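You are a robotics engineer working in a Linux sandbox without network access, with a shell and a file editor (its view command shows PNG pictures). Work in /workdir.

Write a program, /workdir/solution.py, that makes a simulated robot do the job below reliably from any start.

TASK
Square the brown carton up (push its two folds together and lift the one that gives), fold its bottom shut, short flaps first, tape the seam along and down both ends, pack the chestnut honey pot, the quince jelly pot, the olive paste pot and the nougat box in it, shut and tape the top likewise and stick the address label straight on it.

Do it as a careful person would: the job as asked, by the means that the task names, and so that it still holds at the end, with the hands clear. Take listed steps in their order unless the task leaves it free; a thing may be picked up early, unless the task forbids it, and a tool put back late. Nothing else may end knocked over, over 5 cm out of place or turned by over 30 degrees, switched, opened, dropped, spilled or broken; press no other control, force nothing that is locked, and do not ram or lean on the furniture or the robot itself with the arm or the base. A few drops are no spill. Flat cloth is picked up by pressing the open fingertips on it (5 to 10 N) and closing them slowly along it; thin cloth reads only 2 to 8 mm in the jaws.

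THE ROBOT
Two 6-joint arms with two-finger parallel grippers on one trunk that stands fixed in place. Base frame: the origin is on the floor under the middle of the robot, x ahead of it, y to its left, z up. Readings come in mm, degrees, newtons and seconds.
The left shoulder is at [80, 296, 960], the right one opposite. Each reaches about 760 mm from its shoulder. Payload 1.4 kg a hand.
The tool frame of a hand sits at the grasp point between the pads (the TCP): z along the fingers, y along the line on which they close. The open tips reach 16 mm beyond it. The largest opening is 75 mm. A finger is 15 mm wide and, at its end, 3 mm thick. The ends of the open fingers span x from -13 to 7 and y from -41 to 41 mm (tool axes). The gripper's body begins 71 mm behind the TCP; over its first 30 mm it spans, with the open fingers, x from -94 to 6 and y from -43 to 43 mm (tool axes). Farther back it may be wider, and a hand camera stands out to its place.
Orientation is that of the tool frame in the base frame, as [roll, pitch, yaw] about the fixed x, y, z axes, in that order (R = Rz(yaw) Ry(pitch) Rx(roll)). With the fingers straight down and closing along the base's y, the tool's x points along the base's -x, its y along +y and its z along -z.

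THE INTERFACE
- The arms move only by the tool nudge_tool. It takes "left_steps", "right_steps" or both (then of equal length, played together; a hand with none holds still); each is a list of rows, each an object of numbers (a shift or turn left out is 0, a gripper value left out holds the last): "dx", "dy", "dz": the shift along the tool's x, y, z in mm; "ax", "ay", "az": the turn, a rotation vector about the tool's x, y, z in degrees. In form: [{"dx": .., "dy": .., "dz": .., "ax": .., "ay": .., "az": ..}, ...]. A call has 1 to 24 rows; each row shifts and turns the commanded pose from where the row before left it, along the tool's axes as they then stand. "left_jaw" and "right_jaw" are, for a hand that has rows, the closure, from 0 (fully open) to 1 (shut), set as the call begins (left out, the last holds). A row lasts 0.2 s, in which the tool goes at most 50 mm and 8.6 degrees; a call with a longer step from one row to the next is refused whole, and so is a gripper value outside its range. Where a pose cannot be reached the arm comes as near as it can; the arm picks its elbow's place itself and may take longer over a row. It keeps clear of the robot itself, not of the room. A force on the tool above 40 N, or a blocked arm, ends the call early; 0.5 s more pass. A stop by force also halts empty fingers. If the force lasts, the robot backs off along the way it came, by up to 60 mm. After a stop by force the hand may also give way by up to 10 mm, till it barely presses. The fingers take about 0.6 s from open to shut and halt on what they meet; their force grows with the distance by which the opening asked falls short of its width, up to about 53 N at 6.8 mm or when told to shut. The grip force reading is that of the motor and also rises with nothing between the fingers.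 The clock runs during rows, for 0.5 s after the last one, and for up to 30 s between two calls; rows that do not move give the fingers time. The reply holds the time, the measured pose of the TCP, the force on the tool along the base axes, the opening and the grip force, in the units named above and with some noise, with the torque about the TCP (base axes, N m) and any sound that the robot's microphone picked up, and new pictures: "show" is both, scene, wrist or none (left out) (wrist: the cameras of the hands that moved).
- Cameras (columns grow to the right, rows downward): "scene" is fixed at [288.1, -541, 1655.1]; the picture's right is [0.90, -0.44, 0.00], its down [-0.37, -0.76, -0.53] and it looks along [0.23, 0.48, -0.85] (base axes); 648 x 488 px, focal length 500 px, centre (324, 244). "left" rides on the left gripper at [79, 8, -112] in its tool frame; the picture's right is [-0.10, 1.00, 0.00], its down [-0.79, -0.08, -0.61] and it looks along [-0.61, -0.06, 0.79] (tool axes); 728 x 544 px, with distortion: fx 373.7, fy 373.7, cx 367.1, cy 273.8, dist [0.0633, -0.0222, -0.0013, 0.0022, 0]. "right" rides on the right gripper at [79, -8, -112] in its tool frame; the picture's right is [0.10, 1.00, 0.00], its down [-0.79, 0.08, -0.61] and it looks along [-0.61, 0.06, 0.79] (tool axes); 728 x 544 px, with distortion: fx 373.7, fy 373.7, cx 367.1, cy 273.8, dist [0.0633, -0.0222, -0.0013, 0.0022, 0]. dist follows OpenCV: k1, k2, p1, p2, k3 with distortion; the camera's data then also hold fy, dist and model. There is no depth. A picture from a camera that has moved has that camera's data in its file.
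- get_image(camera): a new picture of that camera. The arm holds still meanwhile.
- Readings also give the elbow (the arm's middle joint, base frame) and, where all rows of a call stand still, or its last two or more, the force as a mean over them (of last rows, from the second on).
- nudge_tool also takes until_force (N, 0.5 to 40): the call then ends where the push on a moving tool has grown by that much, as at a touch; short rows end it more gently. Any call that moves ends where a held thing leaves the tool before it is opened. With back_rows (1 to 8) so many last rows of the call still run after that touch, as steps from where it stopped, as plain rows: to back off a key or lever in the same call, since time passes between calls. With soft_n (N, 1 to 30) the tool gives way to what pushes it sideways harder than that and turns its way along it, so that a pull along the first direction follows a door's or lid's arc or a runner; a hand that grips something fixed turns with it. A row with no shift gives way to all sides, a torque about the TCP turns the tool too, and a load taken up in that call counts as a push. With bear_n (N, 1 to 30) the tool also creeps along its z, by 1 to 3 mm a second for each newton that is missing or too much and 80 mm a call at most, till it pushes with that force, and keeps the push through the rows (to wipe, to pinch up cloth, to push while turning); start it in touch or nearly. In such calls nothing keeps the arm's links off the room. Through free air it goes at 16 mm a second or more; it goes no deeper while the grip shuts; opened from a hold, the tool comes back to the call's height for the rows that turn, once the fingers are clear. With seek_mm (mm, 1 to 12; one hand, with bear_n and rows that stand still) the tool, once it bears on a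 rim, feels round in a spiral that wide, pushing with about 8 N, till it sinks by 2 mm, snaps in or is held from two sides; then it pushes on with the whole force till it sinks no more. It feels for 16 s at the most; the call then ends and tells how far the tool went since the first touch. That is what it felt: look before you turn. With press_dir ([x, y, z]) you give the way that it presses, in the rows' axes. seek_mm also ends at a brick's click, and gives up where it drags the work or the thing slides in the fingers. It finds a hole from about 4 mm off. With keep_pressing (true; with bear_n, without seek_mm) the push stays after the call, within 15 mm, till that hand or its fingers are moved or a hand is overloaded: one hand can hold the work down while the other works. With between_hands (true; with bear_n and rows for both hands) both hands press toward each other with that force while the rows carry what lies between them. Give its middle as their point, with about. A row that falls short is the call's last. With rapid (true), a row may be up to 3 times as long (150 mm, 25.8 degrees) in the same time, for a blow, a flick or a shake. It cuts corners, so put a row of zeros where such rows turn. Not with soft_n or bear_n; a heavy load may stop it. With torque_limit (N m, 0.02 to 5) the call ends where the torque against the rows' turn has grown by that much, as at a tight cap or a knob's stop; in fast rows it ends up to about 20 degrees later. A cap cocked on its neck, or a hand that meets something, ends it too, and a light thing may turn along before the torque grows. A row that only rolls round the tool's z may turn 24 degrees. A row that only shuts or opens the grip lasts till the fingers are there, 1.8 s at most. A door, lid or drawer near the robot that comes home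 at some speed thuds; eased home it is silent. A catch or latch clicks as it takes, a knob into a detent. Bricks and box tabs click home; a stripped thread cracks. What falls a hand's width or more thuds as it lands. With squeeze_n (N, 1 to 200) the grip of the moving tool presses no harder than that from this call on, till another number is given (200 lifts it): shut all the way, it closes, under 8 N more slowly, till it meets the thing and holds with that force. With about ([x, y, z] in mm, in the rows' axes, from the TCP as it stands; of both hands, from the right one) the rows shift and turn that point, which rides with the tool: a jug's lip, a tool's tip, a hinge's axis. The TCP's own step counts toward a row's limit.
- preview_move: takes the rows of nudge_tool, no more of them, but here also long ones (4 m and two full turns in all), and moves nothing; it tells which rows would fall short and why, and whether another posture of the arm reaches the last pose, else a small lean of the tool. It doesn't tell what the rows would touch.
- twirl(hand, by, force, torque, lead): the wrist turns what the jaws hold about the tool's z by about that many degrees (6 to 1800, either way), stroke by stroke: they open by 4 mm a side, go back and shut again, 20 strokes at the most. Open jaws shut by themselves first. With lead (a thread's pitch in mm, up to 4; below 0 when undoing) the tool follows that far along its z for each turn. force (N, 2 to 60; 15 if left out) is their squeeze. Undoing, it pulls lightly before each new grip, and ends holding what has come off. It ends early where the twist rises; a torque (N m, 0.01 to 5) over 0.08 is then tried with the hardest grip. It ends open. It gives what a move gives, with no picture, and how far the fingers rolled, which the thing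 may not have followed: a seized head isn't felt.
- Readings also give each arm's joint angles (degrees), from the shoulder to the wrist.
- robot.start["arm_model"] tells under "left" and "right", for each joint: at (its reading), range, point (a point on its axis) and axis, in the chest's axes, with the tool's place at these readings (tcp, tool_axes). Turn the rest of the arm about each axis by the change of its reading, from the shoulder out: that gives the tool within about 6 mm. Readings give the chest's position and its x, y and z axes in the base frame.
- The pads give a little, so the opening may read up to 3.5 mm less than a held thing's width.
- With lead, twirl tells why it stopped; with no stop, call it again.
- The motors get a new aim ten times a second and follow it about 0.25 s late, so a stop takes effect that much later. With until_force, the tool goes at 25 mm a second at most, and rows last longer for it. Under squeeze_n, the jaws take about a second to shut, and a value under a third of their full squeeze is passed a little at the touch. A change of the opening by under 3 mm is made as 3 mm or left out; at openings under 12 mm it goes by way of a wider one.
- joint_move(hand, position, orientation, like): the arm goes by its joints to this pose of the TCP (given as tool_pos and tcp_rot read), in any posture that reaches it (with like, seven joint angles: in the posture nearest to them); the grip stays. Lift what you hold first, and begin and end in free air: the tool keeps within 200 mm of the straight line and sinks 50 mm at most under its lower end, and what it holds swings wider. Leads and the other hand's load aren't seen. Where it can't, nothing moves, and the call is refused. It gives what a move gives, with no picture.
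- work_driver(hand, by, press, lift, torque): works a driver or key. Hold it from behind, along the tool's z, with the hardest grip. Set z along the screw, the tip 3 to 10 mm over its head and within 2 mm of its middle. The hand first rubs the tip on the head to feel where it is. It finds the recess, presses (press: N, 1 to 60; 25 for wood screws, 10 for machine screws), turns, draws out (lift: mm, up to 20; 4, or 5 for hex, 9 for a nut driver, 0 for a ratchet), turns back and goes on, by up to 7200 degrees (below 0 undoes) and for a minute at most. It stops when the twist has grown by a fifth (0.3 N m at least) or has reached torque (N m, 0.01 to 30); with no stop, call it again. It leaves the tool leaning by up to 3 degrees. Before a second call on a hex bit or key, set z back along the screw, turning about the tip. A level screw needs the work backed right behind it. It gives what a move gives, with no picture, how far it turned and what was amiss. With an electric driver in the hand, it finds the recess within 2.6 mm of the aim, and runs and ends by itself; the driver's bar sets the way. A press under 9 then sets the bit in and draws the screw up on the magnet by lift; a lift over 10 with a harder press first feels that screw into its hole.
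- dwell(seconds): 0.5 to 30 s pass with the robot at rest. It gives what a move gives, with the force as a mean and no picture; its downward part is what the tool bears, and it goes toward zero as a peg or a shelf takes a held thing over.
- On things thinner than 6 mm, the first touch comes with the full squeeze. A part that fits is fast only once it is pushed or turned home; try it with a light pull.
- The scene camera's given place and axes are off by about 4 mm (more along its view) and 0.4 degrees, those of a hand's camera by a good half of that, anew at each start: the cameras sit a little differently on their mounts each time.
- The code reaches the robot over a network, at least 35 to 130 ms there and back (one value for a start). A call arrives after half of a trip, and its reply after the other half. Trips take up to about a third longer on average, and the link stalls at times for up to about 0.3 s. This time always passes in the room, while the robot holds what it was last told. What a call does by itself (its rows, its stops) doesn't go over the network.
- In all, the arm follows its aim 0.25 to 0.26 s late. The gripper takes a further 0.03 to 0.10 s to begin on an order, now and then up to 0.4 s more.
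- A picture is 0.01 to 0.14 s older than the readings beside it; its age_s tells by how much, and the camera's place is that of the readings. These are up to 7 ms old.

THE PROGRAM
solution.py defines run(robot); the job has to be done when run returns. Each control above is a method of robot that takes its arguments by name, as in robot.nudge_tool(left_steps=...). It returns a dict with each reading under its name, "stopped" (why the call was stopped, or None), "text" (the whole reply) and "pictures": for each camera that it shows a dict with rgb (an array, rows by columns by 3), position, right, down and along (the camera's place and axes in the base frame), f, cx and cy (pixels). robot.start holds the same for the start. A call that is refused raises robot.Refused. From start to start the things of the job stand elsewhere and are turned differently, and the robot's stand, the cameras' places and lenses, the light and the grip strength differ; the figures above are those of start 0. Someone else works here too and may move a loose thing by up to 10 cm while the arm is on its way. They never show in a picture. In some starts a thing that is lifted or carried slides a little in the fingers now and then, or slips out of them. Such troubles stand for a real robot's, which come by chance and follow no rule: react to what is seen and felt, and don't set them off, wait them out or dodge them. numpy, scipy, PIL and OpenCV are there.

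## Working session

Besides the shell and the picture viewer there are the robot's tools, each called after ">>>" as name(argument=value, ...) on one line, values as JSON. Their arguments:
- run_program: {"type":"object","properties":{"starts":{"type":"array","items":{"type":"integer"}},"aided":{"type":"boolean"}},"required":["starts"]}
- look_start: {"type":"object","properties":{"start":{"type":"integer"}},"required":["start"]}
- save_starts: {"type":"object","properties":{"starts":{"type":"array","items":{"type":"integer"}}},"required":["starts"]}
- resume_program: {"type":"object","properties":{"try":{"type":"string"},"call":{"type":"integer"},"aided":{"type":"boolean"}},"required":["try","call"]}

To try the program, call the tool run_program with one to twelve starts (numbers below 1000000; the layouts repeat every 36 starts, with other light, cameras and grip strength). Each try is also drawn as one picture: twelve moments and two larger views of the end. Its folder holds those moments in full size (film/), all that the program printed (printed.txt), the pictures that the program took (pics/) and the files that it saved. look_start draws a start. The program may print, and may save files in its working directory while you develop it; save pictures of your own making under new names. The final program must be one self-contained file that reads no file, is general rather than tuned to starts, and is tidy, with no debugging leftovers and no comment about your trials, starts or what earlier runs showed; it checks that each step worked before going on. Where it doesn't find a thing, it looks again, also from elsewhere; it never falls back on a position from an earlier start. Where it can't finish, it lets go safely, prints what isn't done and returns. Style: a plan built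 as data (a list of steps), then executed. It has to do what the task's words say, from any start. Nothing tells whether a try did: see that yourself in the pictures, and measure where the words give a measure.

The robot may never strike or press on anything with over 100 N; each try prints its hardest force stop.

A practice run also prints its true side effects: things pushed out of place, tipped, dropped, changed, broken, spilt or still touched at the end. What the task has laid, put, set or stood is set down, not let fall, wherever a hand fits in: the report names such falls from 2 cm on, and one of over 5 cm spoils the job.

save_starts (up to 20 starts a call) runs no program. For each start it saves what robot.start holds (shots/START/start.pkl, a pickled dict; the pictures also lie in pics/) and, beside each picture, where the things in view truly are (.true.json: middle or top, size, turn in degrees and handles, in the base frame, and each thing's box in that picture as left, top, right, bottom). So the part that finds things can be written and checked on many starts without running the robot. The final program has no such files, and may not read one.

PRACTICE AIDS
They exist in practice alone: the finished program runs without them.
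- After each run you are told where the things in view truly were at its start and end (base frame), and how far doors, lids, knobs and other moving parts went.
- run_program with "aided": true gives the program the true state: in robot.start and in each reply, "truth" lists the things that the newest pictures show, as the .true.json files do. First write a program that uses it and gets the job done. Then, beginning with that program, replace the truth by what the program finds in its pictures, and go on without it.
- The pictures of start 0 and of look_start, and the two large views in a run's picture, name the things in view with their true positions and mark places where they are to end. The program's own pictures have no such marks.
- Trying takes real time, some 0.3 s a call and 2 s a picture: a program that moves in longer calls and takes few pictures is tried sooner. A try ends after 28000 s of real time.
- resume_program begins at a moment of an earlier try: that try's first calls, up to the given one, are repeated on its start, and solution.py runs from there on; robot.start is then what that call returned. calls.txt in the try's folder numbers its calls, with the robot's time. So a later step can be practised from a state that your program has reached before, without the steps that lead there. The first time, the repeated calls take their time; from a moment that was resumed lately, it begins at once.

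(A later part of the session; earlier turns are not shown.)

```bash
cd /workdir && cp solution.py dev/stub_drop.py && cp dev/solution_110.py solution.py && cat src/i_tape.py src/d_things.py
```

```text
    # ---- the tape

    def keep_gun(self, gun):
        self.gun, self.rig.things['gun'] = gun, gun_boxes(gun)

    def find_gun(self):
        """Looks for the gun, from more places till its handle shows to the end."""
        rig, views, gun = self.rig, [self.rig.picture('scene')], self.gun
        for y, column in ((-520, 367), (-400, 530), (-640, 200), (-250, 367)):
            gun = spot_gun(views) if gun is None else gun
            target = vec(450, y, TABLE) if gun is None else place(gun, (-170, 42, 0))
            views += filter(None, [rig.look(RIGHT, target, vec(0.3, (y + 520) / 400, -1), 330, pixel=(column, 140))])
            gun = spot_gun(views)
            if gun is not None and any(view.sees(place(gun, [(-270, 32, 16)])).all() for view in views[1:]):
                print('   gun', gun[:2, 3], round(yaw_of(gun[:3, 0])), len(views))
                return self.keep_gun(gun)
        raise Trouble('the tape gun is not to be seen')

    def turn_gun(self, goal):
        """Takes the gun by its handle and slides it over the table till it lies at the goal."""
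        rig, random, count = self.rig, self.rig.random, 2000
        lean, along = random.uniform(-45, 45, count), random.uniform(-275, -195, count)
        grips = gun_grasp(lean, random.choice([0, 180], count), along)
        ways = gun_between(self.gun, goal, [0, *np.linspace(0, 1, 7), 1]) @ grips[:, None]
        ways[:, [0, -1]] = ways[:, [0, -1]] @ pose(-55 * Z)
        way = ways[rig.choose(RIGHT, ways, 0.5 * np.abs(lean) + 0.3 * np.abs(along + 215), ['gun'], 55, [])]
        self.grasp_gun(way[0], way[1], 30)
        rig.move({RIGHT: way[2:-1]}, twist=4)
        self.keep_gun(goal)
        self.let_go(RIGHT, 55)

    def draw_gun(self, shift):
        """The fingertips press on the gun's hub and draw it over the table."""
        rig, hub, (rotation, lean) = self.rig, place(self.gun, HUB + 25 * Z), self.leaning(2000, 1.2)
        ways = np.stack([touching(hub + by, Z, rotation) for by in (45 * Z, 0 * Z, shift / 2, shift, shift + 45 * Z)], 1)
        way = ways[rig.choose(RIGHT, ways, lean, ['gun'], 0, [])]
        rig.travel(RIGHT, way[0], jaws={RIGHT: 0}, margin=15)
        self.press(RIGHT, way[:2], 10)
        for frame in way[2:-1]:
            rig.glide({RIGHT: frame}, {RIGHT: -10 * Z})
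            print('   draw', rig[RIGHT].force, place(rig[RIGHT].tool, TIP) - hub)
        self.keep_gun(shifted(self.gun, shift))
        self.lift_off(RIGHT)

    def room_for_gun(self, frames):
        """How far the gun would lie from other things, and from the table's edge."""
        outlines = GUN_OUTLINE @ np.swapaxes(frames[:, :3, :3], 1, 2) + frames[:, None, :3, 3]
        return np.min([apart(outlines, corners) for corners in self.screens('gun')], 0), outlines[..., 0].min(1) - self.front

    def slide_gun(self, goal):
        """Slides the gun toward a goal as far as one grip allows; by its hub where the handle is out of reach.

        Where it would swing into something, it is first drawn out without a turn.
        """
        gaps = self.room_for_gun(gun_between(self.gun, goal, np.linspace(0, 1, 9)))[0]
        shift = change_between(self.gun @ GUN_HOLD, goal @ GUN_HOLD)[:3]
        if gaps.min() < min(gaps[0], gaps[-1], 5) - 5 and norm(shift) > 40:
            goal = shifted(self.gun, shift)
        try:
            first_possible(self.turn_gun, gun_between(self.gun, goal, [1, 0.6, 0.3]))
        except NoRoom:
            away = ((goal @ GUN_HOLD)[:3, 3] - shoulder_axis(RIGHT)) * (1, 1, 0)
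            shift -= unit(away) * max(norm(away) - 420, 0)
            self.draw_gun(shift * 90 / max(norm(shift), 90))

    def return_gun(self):
        """Lays the gun as it lay before it was used."""
        for _ in range(4):
            self.find_gun()
            off = change_between(self.gun @ GUN_MIDDLE, self.gun_home @ GUN_MIDDLE)
            if norm(off[:3]) < 20 and norm(off[3:]) < 10:
                return
            self.slide_gun(self.gun_home)
        raise Trouble('the gun is not back in its place')

    def handy_place(self):
        """How the gun may lie near its own place so that the wrist gets round it."""
        moves, far = table_moves(place(self.gun_home, (-215, 32, 0)), 120, 30, range(-180, 180, 5))
        goals = moves @ self.gun_home
        gap, inset = self.room_for_gun(goals)
        cost = (0.3 * far + 10 * np.maximum(16 - self.rig[RIGHT].reach(goals @ GUN_HOLD)[1], 0)
                + np.maximum(70 - gap, 0) + np.maximum(10 - inset, 0))
        print('turn', change_between(self.gun @ GUN_MIDDLE, goals[cost.argmin()] @ GUN_MIDDLE), gap[cost.argmin()].round())
        return goals[cost.argmin()]

    def grasp_gun(self, before, frame, squeeze):
        if not 17 < self.grasp(RIGHT, before, frame, 55, squeeze) < 26:
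            raise Trouble('the gun\'s handle is not in the fingers')

    def gun_in_hand(self, view, guess, spread):
        """The gun's frame in the axes of the hand that holds it, as its camera shows it."""
        tool = self.rig[RIGHT].tool
        fit = Fit(lambda off: gun_shape(tool @ pose(off[:3], turn(off[3:])) @ guess, handle=False), np.zeros(6), spread,
                  [view], 48, sway=lambda *_: view.frame)
        print('   in hand', fit.values, round(fit.quality, 2))
        return pose(fit.values[:3], turn(fit.values[3:])) @ guess if fit.quality > 0.25 else guess

    def take_gun(self):
        """Takes the gun with the hand's camera toward the roller; slides it first if the hand can't get at it so.

        Tells how it lay in the hand before it was lifted.
        """
        rig = self.rig
        for _ in range(6):
            self.find_gun()
            self.gun_home = self.gun if self.gun_home is None else self.gun_home
            way = self.gun @ GUN_HOLD @ pose(np.outer((-50, 0), Z))
            q, room = rig[RIGHT].reach(way)
            if room.min() > 6 and rig.clearance(RIGHT, q, ['gun'], 55, []).min() > 0:
                break
            self.slide_gun(self.handy_place())
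        else:
            raise Trouble('the gun does not come to lie where the hand gets at it')
        self.gun_rest = self.gun if self.gun_rest is None else self.gun_rest
        self.grasp_gun(*way, 200)
        rig[RIGHT].carry('gun', gun_balls(GUN_IN_HAND))
        as_taken = self.gun_in_hand(rig.picture(RIGHT), GUN_IN_HAND, (3, 3, 3, .3, .3, .3))
        rig.shift(RIGHT, 60 * Z, step=10)
        return as_taken

    def set_gun(self, as_taken):
        """Takes the gun to where the stroke begins, and sees how far it has slid or sagged in the fingers."""
        rig, self.gun_hold = self.rig, GUN_HOLD
        rig.travel(RIGHT, self.holding(STROKE['to the end'][0]), step=25, twist=6)
        view = rig.picture(RIGHT)
        slid = self.gun_in_hand(view, as_taken, (8, .3, 10, .5, 8, .5))
        if norm(place(slid, HUB) - place(as_taken, HUB)) > 14:
            rig[RIGHT].carry('gun', gun_balls(slid))
            raise Trouble('the gun has slid in the fingers')
        sagged = self.gun_in_hand(view, as_taken, (.8, .3, .5, .5, 8, .5)) @ inverse(as_taken)
        self.gun_hold = GUN_HOLD @ inverse(sagged)
        if min(rig[RIGHT].reach(self.holding(row))[1] for rows in STROKE.values() for row in rows) < 0:
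            raise Trouble('the gun is held so that the hand does not reach through the stroke')
        rig.guide(RIGHT, inverse(self.gun_hold)[:3, 3])

    def hold_shut(self, shut):
        """The left hand's open fingers press both long flaps down, near the seam's left end."""
        rig, seam, count = self.rig, seam_of(shut), 600
        slant, flip = rig.random.uniform(10, 55, (count, 1, 1)), rig.random.choice([-1, 1], (count, 1, 1))
        rotation = axes(-Z * cos(slant) - seam[:3, 0] * sin(slant), y=seam[:3, 1] * flip)
        ways = touching(place(seam, [(199, 0, height) for height in (85, 40, 0)]), Z, rotation)
        way = self.pick(LEFT, [self.carton, shut, shut], (ways, np.abs(slant.ravel() - 35)), 60)
        rig.travel(LEFT, way[0], jaws={LEFT: 75}, margin=15)
        rig.guide(LEFT, TIP)
        rig.glide({LEFT: way[0]})
        rig.glide({LEFT: way[1]}, step=7)
        rig.glide({LEFT: way[2]}, {LEFT: -6 * Z}, jaws={LEFT: 44}, squeeze_n=30)
        if rig[LEFT].force[2] < 20:
            rig.glide({LEFT: way[2]}, {LEFT: -9 * Z})
        self.keep(shut)

    def holding(self, row, by=0.0):
        """The right hand's frame for a row of the stroke, shifted along the seam."""
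        seam = seam_of(self.carton)
        return gun_at(place(seam, (row[0] + by, 0, row[1])), seam[:3, 0], float(row[2])) @ self.gun_hold

    def roll(self, rows, by=0.0):
        along = seam_of(self.carton)[:3, 0]
        for row in rows:
            missed = self.rig.glide({RIGHT: self.holding(row, by)}, {RIGHT: row[3] * along - row[4] * Z})[RIGHT]
            HOOK(self, row, missed)
            if abs(missed[:3] @ along) > 28:
                raise Trouble('the gun is held up')

    def roll_till(self, sound, rows, by, times):
        """Goes through rows till a sound has been heard more than so many times. Tells the last row."""
        for row in rows:
            self.roll([row], by)
            if self.rig.heard.count(sound) > times:
                break
        return row

    def roll_up_to_wall(self, rows):
        """Goes through rows and on till the roller bears on the end wall. Tells how far along the seam it went on."""
        self.roll(rows[:-1])
        return rows[-1][3] * self.rig.feel(RIGHT, self.holding(rows[-1]), rows[-1][3] * seam_of(self.carton)[:3, 0])

    def beside_seam(self, end, need):
        """How the left fingertips come to hold the carton down where the gun can pass them; and the shut carton."""
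        rig, count, shut = self.rig, 5000, self.carton.folded(end, dict.fromkeys(range(4), 90))
        rotation, lean = self.leaning(count, 0.6, vec(0.1, -0.4, -1))
        spots = place(seam_of(shut), rig.random.uniform((150, -70, 0), (200, -45, 0), (count, 3)))
        ways = np.stack([touching(spots + height * Z, Z, rotation) for height in (34, 0, 0, 0)], 1)
        passing = np.array([*map(self.holding, STROKE['round the edge'][:2] + STROKE['tilt back'][:1] + STROKE['cut'][:1])])
        with rig.keeping_free([box for frame in passing for box in gun_boxes(frame @ inverse(self.gun_hold))]):
            return ways[rig.choose(LEFT, ways, 0.2 * lean, ['carton'], 0, shut.boxes(), 25, need,
                                   other=rig.joints(RIGHT, passing))], shut

    def tape(self, holding_way):
        """Rolls the tape up the right end, along the seam and down the left end, and cuts it there.

        Tells whether it has stayed in one piece till then.
        """
        rig = self.rig
        rig.heard.clear()
        wall = self.roll_up_to_wall(STROKE['to the end'])
        self.roll_till('rip', STROKE['make it take'], wall, 0)
        self.roll(STROKE['up'], wall)
        if 'rip' not in rig.heard:
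            self.roll([(-70, 14, -30, 0, 0)])
            self.lift_off(LEFT, 85)
            raise Trouble('the tape does not take')
        self.roll(STROKE['onto the top'], wall)
        self.roll(STROKE['along'])
        self.lift_off(LEFT)
        rig.park(LEFT)
        self.roll(STROKE['on'])
        rig.travel(LEFT, holding_way[0], jaws={LEFT: 0}, margin=15)
        self.press(LEFT, holding_way[:2], 12)
        wall = self.roll_up_to_wall(STROKE['round the edge'])
        self.roll(STROKE['down'], wall)
        torn = rig.heard.count('snap')
        self.roll(STROKE['tilt back'], wall)
        lean = self.roll_till('snap', STROKE['cut'], wall, torn)[2]
        self.roll([(258, -40, lean - 3, 0, 0), (275, -36, 35, 0, 0)], wall)
        self.lift_off(LEFT)
        rig.park(LEFT)
        rig.shift(RIGHT, 90 * Z)
        print('rips', rig.heard.count('rip'), torn, rig.heard.count('snap'))
        return not torn

    def put_gun(self):
        """Lowers the gun till the table bears it, which is sooner if it has slid in the fingers."""
        rig, frame = self.rig, self.gun_rest @ GUN_HOLD
        rig.travel(RIGHT, shifted(frame, 60 * Z), step=25, twist=6)
        rig.guide(RIGHT, GUN_IN_HAND[:3, 3])
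        for height in (36, 25, 15, 6, -2):
            rig.glide({RIGHT: shifted(frame, height * Z)})
            print('   down', height, rig[RIGHT].tool[2, 3] - frame[2, 3], rig[RIGHT].force)
            if rig[RIGHT].force[2] > 14:
                break
        rig[RIGHT].carry()
        self.keep_gun(self.gun_rest)
        rig.move({RIGHT: rig[RIGHT].tool}, jaws={RIGHT: 55}, hold=3)
        rig.back_off(RIGHT, 70)

    def seal(self, end):
        if end not in self.taped:
            self.bring_to(self.bench)
            try:
                holding_way, shut = self.beside_seam(end, 10)
            except NoRoom:
                self.bring_to(self.bench - (10, 15), 0)
                holding_way, shut = self.beside_seam(end, 2)
            ajar, as_taken = self.carton, self.take_gun()
            try:
                self.hold_shut(shut)
                self.set_gun(as_taken)
                if self.tape(holding_way):
                    self.taped.add(end)
            finally:
                self.rig.things['carton'] += ajar.boxes() * (end not in self.taped)
            self.put_gun()
            self.find_carton([RIGHT], shear=0.3, flaps=3, others=[ajar] * (end not in self.taped))
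        if end not in self.taped or not all(map(self.tape_shows, HANDS)):
            self.taped.discard(end)
            raise Trouble('the tape does not run along the seam and down both ends')

    def tape_shows(self, hand):
        """Whether the tape is seen to run down the end wall on a hand's side."""
        rig, frame = self.rig, seam_of(self.carton)
        if hand == LEFT:
            frame = frame @ pose((LENGTH + 2 * CARD) * X, spin(2, 180))
        leg, moves = [(0, y, z) for z in (-10, -20) for y in (-8, 8)], frame @ pose(np.outer(range(-10, 11, 5), Y))
        for sight in (vec(1, 0, -1), vec(1, .5, -.7), vec(1, -.5, -.7)):
            view = rig.look(hand, frame[:3, 3], frame[:3, :3] @ sight, 260)
            shows = view is not None and match([view], [('tape', leg, 1)], moves).max() > 0.75
            HOOK(self, 'taped', [view], frame)
            print('tape seen', hand, view and match([view], [('tape', leg, 1)], moves).max().round(2))
            if shows:
                break
        rig.park(hand)
        return shows


# ---------------------------------------------------------------- the tape gun

# Own axes: from the roller's middle, x from the handle to the roller, z up as it lies on the table.
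ROLLER, GUN_HEIGHT = 12.0, 29.0
GUN_MIDDLE, HUB = pose((-141, 50, 0)), vec(-104.5, 59, 0)
GUN_OUTLINE = np.vstack([drum(*HUB[:2], 54, [0], 12), drum(0, 0, ROLLER, [0], 6), [(-294, 32, 0)]])
HANDLE = block((-294, -166), (22, 42), (-16, 16))


def gun_shape(frame, handle=True):
    return {'tape': [place(frame, drum(*HUB[:2], 54, (-24, 24)))],
            'red': [place(frame, drum(*HUB[:2], 37, (24, 25)))] + [HANDLE.moved(frame).corners()] * handle}


def gun_boxes(frame):
    roll = [Box(frame @ pose(HUB, spin(2, yaw)), (104, 60, 58)) for yaw in (0, 60, 120)]
    return roll + [HANDLE.moved(frame), block((-100, 12), (-12, 28), (-29, 25), frame),
                   block((-177, -100), (5, 45), (-29, -25), frame)]


def gun_balls(frame):
    balls = ([(x, y, z, 28) for x, y, z in drum(*HUB[:2], 28, [0], 6)] + [(x, 32, 0, 17) for x in range(-280, -160, 28)]
             + [(x, y, z, 14) for x, y in ((0, 0), (-22, 14), (-50, 12)) for z in (-14, 14)])
    return np.c_[place(frame, np.array(balls)[:, :3]), np.array(balls)[:, 3]]


def gun_grasp(lean, roll=180.0, along=-190.0):
    """The tool frame on the handle, in the gun's axes."""
    return pose(np.multiply.outer(along, X) + 32 * Y, spin(1, -lean) @ DOWN @ spin(2, roll))


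GUN_HOLD = gun_grasp(15)
GUN_IN_HAND = inverse(GUN_HOLD)


def gun_between(a, b, shares):
    """The gun at shares of its way from a to b, as its middle goes straight."""
    return np.array([partway(a @ GUN_MIDDLE, b @ GUN_MIDDLE, share) for share in shares]) @ inverse(GUN_MIDDLE)


def gun_at(point, way, lean):
    """The gun with its roller at a point, set to roll along a level way, its handle leaning ahead from upright."""
    return pose(point, axes(np.cross(Z, way), -Z) @ spin(2, lean))


def gun_lying(tilt):
    """The gun on the table with its hub over the origin, tilted about its length: at 0 on its plate, at -90 on its roll."""
    height = TABLE + 54 * np.abs(sin(tilt)) + GUN_HEIGHT * np.abs(cos(tilt))
    return pose(np.multiply.outer(height, Z), spin(1, 22 * np.minimum(sin(tilt), 0)) @ spin(0, tilt)) @ pose(-HUB)


def gun_marks():
    def face(radius, level):
        return np.c_[drum(*HUB[:2], radius, [level], 10), np.tile(np.sign(level) * Z, (10, 1))]
    rim = drum(0, 0, 54, (-16, 16), 10)
    roll = np.vstack([np.c_[HUB + rim, unit(rim * (1, 1, 0))], face(46, 24), face(46, -24)])
    return [('tape', roll, 0.4), ('red', face(28, 25), 0.2), ('red', [(x, 32, 0) for x in range(-285, -170, 14)], 0.4)]


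def fit_gun(views, tilt):
    """How well the gun fits the pictures if it is tilted by about so much; and its frame."""
    moves, lying = table_moves(0 * Z, 450, 8)[0] @ pose((450, -300, 0)), gun_lying(float(tilt))
    score = match(views, [('gun', HUB + drum(0, 0, 18, (-12, 12), 4), 1)], moves @ lying)
    frames = (moves[np.argsort(-score)[:200], None] @ pose(rotation=spin(2, np.arange(0.0, 360, 4))) @ lying).reshape(-1, 4, 4)
    score = match(views, gun_marks(), frames)
    hub = frames[score.argmax()] @ pose(HUB)
    spread = (12, 12, 4, 6, 6, 4) if tilt else (12, 12, 0.01, 0.01, 0.01, 4)
    fit = Fit(lambda off: gun_shape(nudged(hub, off) @ pose(-HUB)), np.zeros(6), spread, views, 16)
    print('   tilt', tilt, score.max().round(2), round(fit.quality, 2))
    return fit.quality * (score.max() > 0.55), nudged(hub, fit.values) @ pose(-HUB)


def spot_gun(views, tilts):
    """The frame of the gun that lies on the table at one of these tilts; None if it does not show."""
    quality, frame = max((fit_gun(views, tilt) for tilt in tilts), key=lambda one: one[0])
    return frame if quality > 0.4 else None


# ---------------------------------------------------------------- the goods

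HONEY, QUINCE, OLIVE, NOUGAT = GOODS = ('chestnut honey pot', 'quince jelly pot', 'olive paste pot', 'nougat box')
TINTS = {HONEY: ('yellow', 'tape'), QUINCE: ('white', 'red'), OLIVE: ('table', 'olive'), NOUGAT: ('blue', 'blue')}
SLOTS = {HONEY: (-79, 16), QUINCE: (-32, -16), OLIVE: (15, 16), NOUGAT: (76, -21)}


def good_at(name, x, y, yaw=0.0, floor=TABLE):
    kind, size = (Box, (60, 40, 70)) if name == NOUGAT else (Drum, (52, 52, 66))
    return kind(flat_pose(x, y, yaw, floor + size[2] / 2), size)


def good_shape(name, frame):
    if name == NOUGAT:
        return {'blue': [Box(frame, (60, 40, 70)).corners()]}
    lid = place(frame, drum(0, 0, 24, (22, 33)))
    return {'other': [place(frame, drum(0, 0, 26, (-29, 17))), lid], TINTS[name][0]: [lid]}


def top_shows(name, views, frame):
    """How well the top of a good shows at about this frame in the carton: 1 at best."""
    colour = 'shaded white' if name == QUINCE else TINTS[name][0]
    return match(views, [(colour, drum(0, 0, 14, [33], 8), 1)], table_moves(frame[:3, 3], 25, 5)[0] @ frame).max()


def lid_rim(view, frame, reach=36):
    """Where near a frame a pot has to stand for an edge to show all round its lid; and the share that shows."""
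    middles = (table_moves(frame[:3, 3], reach, 1.2)[0] @ frame)[:, None, :3, 3]
    rings = np.array([middles + drum(0, 0, radius, [33], 36) for radius in (22.3, 25.7)])
    inner, outer = np.stack([view.at(view.colours[..., k], view.project(rings)) for k in range(3)], -1)
    share = (np.tanh(norm((inner - outer) * (12, 6, 6))) * view.sees(rings[1])).mean(1)
    return share.max(), *middles[share.argmax(), 0, :2]


def spot_good(name, views, about, reach, screens):
    """A good that stands within reach of a place; None if it does not show there."""
    (top, side), ring = TINTS[name], drum(0, 0, 22, (-22, 6), 12)
    frames = table_moves(about, reach, 6)[0] @ good_at(name, *about[:2]).frame
    frames = frames[np.all([apart(frames[:, None, :3, 3], corners) > 0 for corners in screens if corners[:, 2].min() < TABLE + 30]
                           + [frames[:, 0, 3] > 0], 0)]
    wall = np.c_[ring, unit(ring * (1, 1, 0))]
    score = match(views, [(top, drum(0, 0, 17, [33], 8), 0.35), (side, wall, 0.65)], frames)
    if score.max(initial=0) < 0.45:
        return None
    frame = frames[score.argmax()]
    if name == NOUGAT:
        frames = table_moves(frame[:3, 3], 15, 3, range(0, 180, 6))[0] @ frame
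        inside = [(x, y, z) for x in (-25, 0, 25) for y in (-15, 15) for z in (-30, 35)]
        frame = frames[match(views, [('blue', inside, 1)], frames).argmax()]
    fit = Fit(lambda v: good_shape(name, good_at(name, *v).frame), [*frame[:2, 3], yaw_of(frame[:3, 0])], (8, 8, 10),
              views, 16, {'other': screens}, gap=5)
    found = good_at(name, *fit.values)
    if top != 'table':
        return found
    share, *middle = max((lid_rim(view, found.frame) for view in views if view.camera in HANDS), default=[0])
    if share > 0.85:
        return good_at(name, *middle)
    return found if match(views, [(side, wall, 1)], found.frame[None])[0] > 0.43 else None


# ---------------------------------------------------------------- the table and the leaflet on it

def table_edge(views, outward, distances, along):
    """How far out in a direction the table shows."""
    points = np.outer(distances, outward)[:, None] + np.outer(along, np.abs(np.cross(outward, Z))) + TABLE * Z
    bare = sum(view.sample('table', points) for view in views) > 0.5 * sum(view.sees(points) * 1 for view in views)
    return distances[bare.mean(1) > 0.25].max(initial=distances[0])


def spot_leaflet(views, edge):
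    """Blocks for the leaflet that stands like a tent behind the carton; None if it does not show."""
    middle = vec(edge + 450, -250, TABLE)
    frames = table_moves(middle, 250, 10, range(-24, 25, 3))[0] @ pose(middle)
    marks = [('white', [(4, y, 10) for y in range(-195, 196, 65)], 0.5),
             ('table', [(-12, y, 0) for y in range(-195, 196, 130)] + [(10, -228, 0), (10, 228, 0)], 0.5)]
    score = match(views, marks, frames)
    frame = frames[score.argmax()]
    if score.max() > 0.65:
        return [block((-4, 120), (-218, 218), (0, 305), frame @ pose(rotation=spin(1, 18)))]
    return None


# ---------------------------------------------------------------- the label

# Own axes: from the middle of the edge that stands out of the feeder, x along the label, z up.
LABEL_HEIGHT = 75.0
LABEL = block((0, 115), (-38, 38), (-0.2, 0))
FEEDER = [block((33, 142), (-59, 59), (-LABEL_HEIGHT, -1)), block((24, 33), (-50, 50), (-6, -1))]


def label_shape(values):
    return {'white': [LABEL.moved(flat_pose(*values)).corners()]}


def spot_label(views):
    """The frame of the label on its feeder; None if it does not show."""
    middle = vec(560, 100, TABLE + LABEL_HEIGHT)
    frames = table_moves(middle, 330, 8, range(-56, 57, 8))[0] @ pose(middle - 70 * X)
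    around = [(x, y, 0) for x in (50, 75, 100, 128) for y in (-49, 49)] + [(128, y, 0) for y in (-20, 20)]
    score = match(views, [('white', [(x, y, 0) for x in (8, 40, 75, 105) for y in (-30, 30)], 0.5), ('dark', around, 0.5)],
                  frames)
    if score.max() < 0.6:
        return None
    guess = frames[score.argmax()]
    fit = Fit(label_shape, [*guess[:2, 3], yaw_of(guess[:3, 0]), middle[2]], (12, 12, 6, 2), views, 16, gap=7)
    return flat_pose(*fit.values) if fit.quality > 0.5 else None
```

```bash
cd /workdir && cat src/e_job.py src/h_goods.py src/k_run.py
```

```text
# ---------------------------------------------------------------- the job

def HOOK(*a): pass


SEAM = spin(2, 122.0) @ X
FAR = np.cross(SEAM, Z)

# The gun's roller along the seam and above it, the gun's lean, and its push ahead and down in N.
STROKE = {
    'to the end': [(-55, -40, -20, 0, 0), (-32, -42, -46, 0, 0), (-26, -44, -46, 0, 0), (-20, -44, -46, 1, 0)],
    'make it take': [(-20, -44, -46, 5, 0), (-20, -42, -49, 5, 0), (-20, -40, -52, 6, 0), (-20, -37, -55, 8, 0)],
    'up': [*[(-20, up, -46, 5, 0) for up in (-33, -21, -9)], (-20, -4, -44, 1, 0), (-22, 14, -35, 0, 0)],
    'onto the top': [(-10, 16, -24, 0, 0), (0, 15, -12, 0, 0), (6, 12, 0, 0, 2), (11, 12, 0, 0, 6)],
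    'along': [(along, 12, 0, 0, 6) for along in (32, 45, 60, 75, 90, 105)],
    'on': [(105 + 2 * lean - lean // 60 * 5, 12, lean, 0, 6) for lean in range(10, 61, 10)],
    'round the edge': [(224, 12, 62, 0, 2), (246, 14, 70, 0, 0), (248, -2, 70, 0, 0), (246, -9, 70, -1, 0)],
    'down': [(246, up, lean, -4, 0) for up, lean in ((-9, 70), (-21, 67), (-33, 63))],
    'tilt back': [(246, -42, 58, -4, 0), (246, -42, 51, -3, 0), (246, -42, 44, -3, 0)],
    'cut': [(246, -42, lean, -3, 0) for lean in (36, 28, 22)]}

BENCH, PACKING = vec(420, -120), vec(380, -55)
ATTEMPTS = 4
RAISED = -28.0
HOOKING = {LEFT: 30.0, RIGHT: 70.0}
FIXED = ('feeder', 'label', 'leaflet', 'gun')


def squared(carton):
    """How the flat carton will lie once it has been pushed open and has sprung back."""
    return carton.changed(opened=58).folded(BOTTOM, {BACK: RAISED})


def seam_of(carton):
    """The frame at the right end of the seam on top: x along the seam, z up."""
    along = carton.outward(carton.wall_toward(SEAM))
    return pose(carton.frame[:3, 3], axes(Z, along)) @ pose((-LENGTH / 2 - CARD, 0, HINGE[FRONT] + CARD / 2))


def first_possible(action, choices):
    for choice in choices[:-1]:
        try:
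            return action(choice)
        except NoRoom:
            pass
    return action(choices[-1])


class Job:
    def __init__(self, robot):
        self.rig = Rig(robot)
        self.carton = self.gun = self.gun_home = self.gun_rest = self.label = None
        self.front = self.side = self.bench = self.packing = None
        self.gun_hold, self.views = GUN_HOLD, []
        self.loose, self.taped, self.passing, self.troubled = list(GOODS), set(), [], False

    def attempt(self, step, *arguments):
        """Does a step; where it goes wrong, lets go, sees how the carton has been left and begins anew."""
        self.rig.leeway = 0.0
        for count in range(1, ATTEMPTS + 1):
            self.troubled = count > 1
            try:
                if self.troubled and self.carton and max(state.opened for state in [self.carton, *self.passing]) > FLAT:
                    self.find_carton(HANDS, 4, 8, others=[*map(self.carton.let_go_at, self.passing[::-2])])
                    self.clear_hands()
                self.passing = []
                return step(self, *arguments)
            except Exception as trouble:
                print('RETRY', trouble if isinstance(trouble, Trouble) else 'BUG' + __import__('traceback').format_exc())
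                self.rig.leeway += 3.5 * isinstance(trouble, NoRoom)
                self.stand_back()
                if count == ATTEMPTS:
                    raise Trouble(str(trouble)) from trouble

    def stand_back(self):
        """Sets down what the hands carry, lets go and takes them out of the way."""
        for hand in (RIGHT, LEFT, RIGHT):
            for action in (self.put_back, self.release, self.rig.park):
                with suppress(Exception):
                    action(hand)

    def put_back(self, hand):
        rig, arm = self.rig, self.rig[hand]
        if arm.carried == 'gun' and arm.width > 1.2:
            self.put_gun()
        elif arm.carried and arm.width > 1.2:
            rig.travel(hand, shifted(arm.taken_at, 70 * Z), step=25, twist=6)
            rig.move({hand: arm.taken_at}, step=6)
        arm.carry()

    def release(self, hand):
        arm = self.rig[hand]
        if not arm.carried and (arm.taken_at is not None or self.rig.clearance(hand, arm.q) < 5):
            self.let_go(hand, min(arm.width + 12, 75), 45)

    # ---- finding things

    def keep(self, carton):
        self.carton = carton
        self.rig.things['carton'] = carton.boxes()

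    def survey(self):
        """Finds the flat carton and, from pictures of it, how far the joints are off their readings."""
        rig = self.rig
        rig.things['unknown'] = [block((170, 1000), (-800, 600), (TABLE, TABLE + 85)),
                                 block((640, 1000), (-600, 200), (TABLE, 1050))]
        views = [rig.picture(hand) for hand in HANDS]
        for hand in HANDS:
            rig.park(hand)
        views.append(rig.picture('scene'))
        spot = spot_flat_carton(views)
        for y in (-150, -350, 50):
            if spot is None:
                views += filter(None, [rig.look(RIGHT if y < 0 else LEFT, vec(430, y, TABLE), X * 0.3 - Z, 420)])
                spot = spot_flat_carton(views)
        if spot is None:
            raise Trouble('the flat carton is not to be seen')
        middle = Carton(spot).frame[:3, 3]
        for hand in HANDS:
            views += rig.tour(hand, middle, 8)
            rig.park(hand)
        spread = np.r_[ARM_SPREAD, ARM_SPREAD, SCENE_SPREAD]
        for _ in range(2):
            fit = Fit(flat_shape, spot, (30, 30, 6), views, 48, sway=rig.camera_pose, extra_spread=spread)
            for view in views:
                view.frame = rig.camera_pose(view, fit.extra)
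            spot = right_way_round(fit.values, views)
            if norm(spot - fit.values) < 1:
                break
        if fit.quality < 0.5:
            raise Trouble('what was taken for the flat carton does not have its shape')
        for hand, errors in zip(HANDS, fit.extra[:-6].reshape(2, -1)):
            rig[hand].calibrate(errors)
        rig.scene_error = fit.extra[-6:]
        self.keep(Carton(spot))
        self.views = views[2:]

    def search(self, name, spot):
        """Looks over the table from more and more places till spot(views) finds a thing."""
        for x, y in [(x, y) for x in (150, 350) for y in (250, 0, -250, -500)] + [(None, None)]:
            found = spot(self.views)
            if found is not None:
                return found
            if x is not None:
                self.views += filter(None, [self.rig.look(LEFT if y >= 0 else RIGHT, vec(self.front + x, y, TABLE),
                                                          vec(x / 500, 0, -1), 400)])
        raise Trouble(f'the {name} is not to be seen')

    def find_the_rest(self):
        """Finds the table's edges and what else stands on it."""
        rig, views = self.rig, self.views
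        self.front = -table_edge(views, -X, np.arange(-450, -90, 4.0), np.arange(-700, 300, 15.0))
        middle = vec(self.front + 170, self.carton.spot[1] + 290, TABLE + 30)
        looks = {LEFT: [(vec(-30, 40, 0), -Z), (vec(40, -60, 0), vec(1, -.3, -1)), (vec(70, 40, 0), vec(.6, -.6, -1))],
                 RIGHT: [(vec(20, -60, 0), vec(.4, 1, -1)), (vec(280, -390, 50), vec(1, 0, -.6))]}
        self.views = views[:1]
        for hand in HANDS:
            self.views += filter(None, [rig.look(hand, middle + by, sight, 380) for by, sight in looks[hand]])
            if hand == LEFT:
                rig.park(hand)
        self.side = table_edge(views + self.views, Y, np.arange(250, 650, 4.0), self.front + np.arange(20, 600, 15.0))
        rig.things['leaflet'] = self.search('leaflet', lambda seen: spot_leaflet(seen + views[1::3], self.front))
        self.keep_label(self.search('label', spot_label))
        for name in GOODS:
            rig.things[name] = [self.search(name, lambda seen: self.spot(name, seen, middle, 330))]
        del rig.things['unknown'][1:]
        self.find_gun()
        del rig.things['unknown']
        self.bench, self.packing = self.stand_near(BENCH, (570, 440)), self.stand_near(PACKING, (470, 530))
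        print('table', self.front, self.side, 'bench', self.bench, self.packing)

    def screens(self, *skip):
        return [box.corners() for name, boxes in self.rig.things.items() if name not in skip for box in boxes]

    def room_around(self, outlines, wanted):
        """A cost for outlines (..., n, 3) that leave less than the wanted room to things that are to stay."""
        return sum(np.maximum(room - apart(outlines, box.corners()), 0)
                   for name, room in zip(FIXED, wanted) for box in self.rig.things[name][:3])

    def stand_near(self, wish, reaches):
        """The nearest place where the carton has room to be worked on."""
        moves, far = table_moves(np.r_[wish, 0], 120, 5)
        outline = place(pose(np.r_[wish, 0], axes(Z, SEAM)), CORNERS * (LENGTH / 2 + CARD, WIDTH / 2 + CARD, 0))
        outlines = outline + moves[:, None, :3, 3]
        overhang = np.maximum(self.front - 25 - outlines[..., 0].min(1), 0)
        stretch = sum(np.maximum(norm(wish + moves[:, :2, 3] - shoulder_axis(hand)[:2]) - reach, 0)
                      for hand, reach in zip(HANDS, reaches))
        tight = self.room_around(outlines, (25, 25, 80, 25)) + np.maximum(-20 - moves[:, 0, 3], 0)
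        return wish + moves[np.argmin(far + stretch + 3 * (tight + overhang)), :2, 3]

    def measure(self, views, guess, shear, flaps):
        """How well the carton fits these pictures, and how it stands; its angles may be off the guess by shear and flaps."""
        def carton(values):
            return guess.changed(spot=values[:3], opened=values[3], flaps=values[4:].reshape(2, 4))

        def fitted(start):
            return Fit(lambda values: {'taped card': carton(values).parts()},
                       np.r_[start.spot, start.opened, start.flaps.ravel()],
                       np.r_[12, 12, 4, shear, spread.ravel()], views, 16, {'taped card': screens})
        spread, screens = np.where(guess.flaps == 90, 0.01, flaps), self.screens('carton', 'leaflet')
        fit = fitted(guess)
        end = guess.upper_end
        swung = swing_flaps(carton(fit.values), end, np.flatnonzero(spread[end] > 2), fit)
        if np.abs(swung.flaps - carton(fit.values).flaps).max() > 5:
            fit = max(fit, fitted(swung), key=lambda one: one.quality)
        found = carton(fit.values)
        return fit.quality * (fit.matched > 30), found.changed(flaps=np.where(guess.flaps == 90, 90, found.flaps))

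    def find_carton(self, hands, shear=1.0, flaps=1.5, reach=110.0, others=()):
        """Looks at the carton, from more places if need be, and keeps it as it is found: as expected, or like others."""
        rig, views, carton, turned = self.rig, [self.rig.picture('scene')], self.carton, 20
        for angle, distance, enough in ((0, 400, 0.82), (45, 440, 0.78), (-45, 480, 0.72), (0, 520, 0.58)):
            for hand in hands:
                sight = unit((carton.frame[:3, 3] - shoulder_axis(hand)) * (1, 1, 0)) @ spin(2, angle)
                views += filter(None, [rig.look(hand, carton.frame[:3, 3], 0.7 * sight - Z, distance, firm=0.5)])
            if angle < 0:
                reach, turned, shear = 170, 70, shear if self.taped else 16
            guesses = [carton.changed(opened=max(carton.opened + k * shear, FLAT)) for k in ((-1, 0, 1) if shear > 4 else (0,))]
            found = [self.measure(views, likeliest_place(views, guess, reach, range(-turned, turned + 1, 5)), shear, flaps)
                     for guess in (*guesses, *others)]
            if self.taped and any(other.tipped != carton.tipped for other in others):
                uneven = np.array([unevenness(views, state) for _, state in found])
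                found = [(quality - 2 * more, state) for (quality, state), more in zip(found, uneven - uneven.min())]
            print('   found', *[(round(float(q), 2), s.tipped) for q, s in found])
            quality, best = max(found, key=lambda one: one[0])
            self.views = views  # dev
            if quality > enough:
                self.passing = []
                return self.keep(best)
        raise Trouble('the carton is not to be seen as it should be')

    # ---- hands at work

    def pick(self, hand, states, offers, width=0.0, skip=(), other=None):
        """The best of the ways on offer, while the carton goes through its states."""
        work, self.passing = in_turn([state.boxes() for state in states]), states
        way = offers[0][self.rig.choose(hand, *offers, ('carton', *skip), width, work, other=other)]
        print(hand, self.rig.chosen, way[1, :3, 3], way[1, :3, 2] * 100, way[-1, :3, 2] * 100)
        return way

    def follow(self, ways, widths, outcome, force=5.0):
        """Takes hands to the beginnings of their ways and along them together, pushing ahead with their fingertips."""
        rig = self.rig
        for hand, way in ways.items():
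            rig.travel(hand, way[0], jaws={hand: widths[hand]}, margin=15)
            rig.guide(hand, TIP)
        count, ahead = len(way), dict.fromkeys(ways, 0 * Z)
        for k in [0, *range(count), count - 1]:
            steps = {hand: place(way[k], TIP) - place(way[k - 1], TIP) for hand, way in ways.items()}
            ahead |= {hand: unit(step) for hand, step in steps.items() if k > 1 and norm(step) > 1}
            off = rig.glide({hand: way[k] for hand, way in ways.items()}, {hand: force * ahead[hand] for hand in ways}, 7, 4)
            print('   off', k, *[o[:3] for o in off.values()], *[rig[hand].force for hand in ways])
        self.keep(outcome)

    def grasp(self, hand, before, frame, width, squeeze):
        """Takes the open fingers to a frame from one before it, and shuts them."""
        rig = self.rig
        rig.travel(hand, before, jaws={hand: width}, margin=15)
        rig.guide(hand, 0 * Z)
        for share in (0.15, 0.3, 0.8, 1):
            off = rig.glide({hand: partway(before, frame, share)}, step=10)
        if norm(off[hand][:3]) > 9:
            raise Trouble(f'the {hand} fingers are held up')
        rig.grip(hand, 0, hold=6, squeeze_n=squeeze)
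        print('   grasp', off[hand], rig[hand].width)
        rig[hand].taken_at = frame
        return rig[hand].width

    def let_go(self, hand, width=20.0, back=55.0):
        self.rig.grip(hand, width, hold=4)
        self.rig.back_off(hand, back)

    def press(self, hand, frames, force):
        """Leads the fingertips through frames and presses them down at the last."""
        self.rig.guide(hand, TIP)
        for frame in frames:
            self.rig.glide({hand: frame})
        self.rig.glide({hand: frames[-1]}, {hand: -force * Z})

    def lift_off(self, hand, height=45.0):
        rig, frame = self.rig, self.rig[hand].led
        rig.glide({hand: frame})
        rig.glide({hand: shifted(frame, height * Z)}, step=9)

    def leaning(self, count, spread=0.8, about=-Z):
        """Rotations of a hand that points more or less down, and how far each leans."""
        random = self.rig.random
        pointing = unit(random.normal(0, 1, (count, 3)) * (1, 1, 0) * random.uniform(0, spread, (count, 1)) + about)
        return axes(pointing, random.normal(0, 1, (count, 3))), np.degrees(np.arccos(-pointing[:, 2]))

    # ---- the goods

    def spot(self, name, views, about, reach):
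        return spot_good(name, views, about, reach, self.screens(name, 'leaflet', 'unknown'))

    def find_good(self, name, views=()):
        """Looks for a good where it stood, then farther around and from more places. Tells how far it has gone."""
        rig, (was,) = self.rig, self.rig.things[name]
        views, middle = [rig.picture('scene'), *views], was.frame[:3, 3]
        found = self.spot(name, views, middle, 12) if len(views) > 1 else None
        if found is None:
            self.views = [view for sight in (-Z, vec(.8, -.2, -1)) if (view := rig.look(LEFT, middle, sight, 380))]
            self.views.append(rig.picture('scene'))
            found = self.search(name, lambda seen: self.spot(name, seen, middle, 50 * len(seen)))
        rig.things[name] = [found]
        return norm(found.corners()[:, None] - was.corners()).min(1).max()

    def work_area(self):
        return [block((-130, 135), (-100, 140), (0, 0), pose(np.r_[middle, 0], axes(Z, SEAM))).corners()
                for middle in (self.bench, self.packing)]

    def set_aside(self, name, outlines=()):
        """Stands a good where the left hand gets at it with ease, clear of these outlines and of the work."""
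        rig, count = self.rig, 4000
        spots = rig.random.uniform((max(self.front + 50, 250), 50, 0), (600, self.side - 45, 0), (count, 1, 3))
        room = np.min([apart(spots, outline) for outline in [*outlines, *self.work_area()]], 0)
        others = np.min([apart(spots, corners) for corners in self.screens(name, 'carton', 'gun')], 0)
        away, yaws = (spots[:, 0] - shoulder_axis(LEFT))[:, :2], rig.random.uniform(-180, 180, count)
        cost = (np.maximum(110 - room, 0) ** 2 / 40 + np.maximum(75 - others, 0) ** 2 / 15
                + 0.1 * np.abs(norm(away) - 370) + 0.2 * np.abs(wrap(yaws, 180)) * (name == NOUGAT))
        targets = pose(spots[:, 0], spin(2, yaw_of(away.T) + yaws)) @ good_at(name, 0, 0).frame
        self.carry(name, targets, cost, [95 * Z, 30 * Z, 5 * Z, -1 * Z])
        print('aside', name, rig.things[name][0].frame[:2, 3])

    def make_room(self, outlines=()):
        """Sets aside the goods that stand in these outlines or where the carton is to be worked on."""
        for _ in range(8):
            names = [name for name in self.loose for outline in [*outlines, *self.work_area()]
                     if apart(self.rig.things[name][0].corners(), outline) < 18]
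            if not names:
                return
            first_possible(lambda name: self.set_aside(name, outlines), list(dict.fromkeys(names + self.loose)))

    def carrying(self, name, targets, cost, descent):
        """The left hand's way from over a good to the best of the targets; also its grip, its width and that target."""
        rig, count, (body,) = self.rig, len(targets), self.rig.things[name]
        sideways = unit(np.cross(body.frame[:3, 3] - shoulder_axis(LEFT), Z))

        def gripped(axis):
            tilt, stretch = rig.random.uniform(-45, 45, count), rig.random.choice([0, 0, 10, 20], count)
            grips = pose((body.half[2] - 14) * Z, spin(2, 90 - 90 * axis) @ DOWN @ spin(1, tilt))
            turns = rig.random.choice([0, 180], count) if name == NOUGAT else rig.random.uniform(0, 360, count)
            starts = body.frame @ pose(rotation=spin(2, turns)) @ grips
            above = pose(starts[:, :3, 3] + 70 * Z, turn(np.outer(stretch, sideways)) @ starts[:, :3, :3])
            lean = np.minimum(-28 - tilt, 0)
            ends = [shifted(targets @ grips, by) @ pose(rotation=spin(1, lean * ramp(by[2], 70, 190))) for by in descent]
            ways = np.stack([above, starts] + ends, 1)
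            k = rig.choose(LEFT, ways, cost + 0.1 * np.abs(tilt) + 0.5 * stretch, [name], 2 * body.half[axis] + 6)
            print(name, rig.chosen, tilt[k].round(), stretch[k], axis)
            return ways[k], grips[k], 2 * body.half[axis], targets[k]
        return first_possible(gripped, (1, 0))

    def reach_for(self, name, *where):
        """Brings the left hand over a good, and fits its way of carrying to where the good is seen from there."""
        rig = self.rig
        for _ in range(6):
            (body,), (way, *rest) = rig.things[name], self.carrying(name, *where)
            rig.travel(LEFT, way[0], jaws={LEFT: 75}, margin=15, hold=2)
            gone = self.find_good(name, [rig.picture(LEFT)])
            print('gone', round(gone))
            if gone < 12:
                change = change_between(body.frame, rig.things[name][0].frame)
                twist = wrap(change[5], 180) * (name == NOUGAT) * Z
                way[:2] = shifted(turned(way[:2], twist, body.frame[:3, 3]), change[:3])
                return way, *rest
        raise Trouble(f'the {name} does not stay where it is seen')

    def carry(self, name, targets, cost, descent):
        """Takes a good and stands it at one of the targets, coming down through the given offsets."""
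        rig, (way, grip, width, target) = self.rig, self.reach_for(name, targets, cost, descent)
        (body,) = rig.things[name]
        if abs(self.grasp(LEFT, way[0], way[1], width + 20, 10 if name == NOUGAT else 25) - width + 2) > 4:
            raise Trouble(f'the {name} is not in the fingers')
        rig[LEFT].carry(name, type(body)(inverse(grip), 2 * body.half).balls(16))
        rig.move({LEFT: way[0]}, step=12)
        rig.travel(LEFT, way[2], step=28, twist=7, margin=18)
        rig.guide(LEFT, 0 * Z)
        for frame in way[2:]:
            off = rig.glide({LEFT: frame}, step=12)
        print('off', off[LEFT], rig[LEFT].force)
        rig[LEFT].carry()
        rig.things[name] = [type(body)(target, 2 * body.half)]
        rig.grip(LEFT, width + 9, hold=4)
        rig.glide({LEFT: way[-3:1:-1]}, step=16)

    def pack(self, name):
        random, carton, count = self.rig.random, self.carton, 4000
        if self.troubled and not self.inside(name):
            self.find_good(name)
        along = carton.outward(self.sides()[0])
        across, (u, v) = np.cross(along, Z), SLOTS[name]
        spot, slide = carton.frame[:3, 3] + u * along + v * across, along * 16 * (name != NOUGAT)
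        yaws = yaw_of(-along) + random.uniform(-1, 1, count) * (6 if name == NOUGAT else 16)
        targets = good_at(name, *spot[:2], 0, TABLE + 6).frame @ pose(rotation=spin(2, yaws))
        descent = [(25 - u) * along - v * across + 195 * Z, slide + 100 * Z, slide + 50 * Z, slide + 6 * Z, 0 * Z]
        try:
            if not self.inside(name):
                self.carry(name, targets, 0, descent)
        except NoRoom:
            first_possible(self.set_aside, self.loose)
            self.carry(name, targets, 0, descent)
        self.loose.remove(name)

    def inside(self, name):
        return (np.abs(inverse(self.carton.frame) @ self.rig.things[name][0].frame)[:2, 3] < (LENGTH / 2, WIDTH / 2)).all()

    def check_goods(self):
        """Looks into the carton for the top of each good; packs what is found elsewhere."""
        rig, views = self.rig, []
        for hand in HANDS:
            views += filter(None, [rig.look(hand, self.carton.frame[:3, 3], -Z, 330)])
            rig.park(hand)
            print('inside', np.array([top_shows(name, views, rig.things[name][0].frame) for name in GOODS]) * 10)
            self.loose = [name for name in GOODS if top_shows(name, views, rig.things[name][0].frame) < 0.3]
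            if not self.loose:
                return
        name = self.loose[0]
        self.find_good(name)
        self.pack(name)
        raise Trouble(f'the {name} does not show in the carton')


PLAN = [
    ('find the flat carton', Job.survey),
    ('find the other things', Job.find_the_rest),
    ('lay the carton out', Job.lay_out),
    ('square the carton up', Job.square_up),
    ('stand it on its head', Job.stand_on_head),
    ('push it on till it stays square', Job.set_square),
    ('lean a short bottom flap in', Job.lean_left_flap, BOTTOM),
    ('fold the short bottom flaps down', Job.fold_short_flaps, BOTTOM),
    ('fold the long bottom flaps over them', Job.fold_long_flaps, BOTTOM),
    ('tape its bottom', Job.seal, BOTTOM),
    ('turn it upright', Job.turn_upright),
    ('open its top out', Job.open_out),
    *[(f'pack the {name}', Job.pack, name) for name in GOODS],
    ('see that all goods are in', Job.check_goods),
    ('raise the short top flaps', Job.raise_short_flaps),
    ('lean a short top flap in', Job.lean_left_flap, TOP),
    ('fold the short top flaps down', Job.fold_short_flaps, TOP),
    ('fold the long top flaps over them', Job.fold_long_flaps, TOP),
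    ('tape its top', Job.seal, TOP),
    ('stick the label on', Job.stick_label),
    ('see that the label is on', Job.check_label),
    ('lay the gun back', Job.return_gun),
    ('take the hands clear', Job.clear_hands),
]


def run(robot):
    job = Job(robot)
    for index, (_, step, *arguments) in enumerate(PLAN):
        try:
            job.attempt(step, *arguments)
        except Trouble as trouble:
            print(f'Stopped: {trouble}. Not done:', '; '.join(name for name, *_ in PLAN[index:]))
            return
    print('The carton is packed, taped and labelled.')
```

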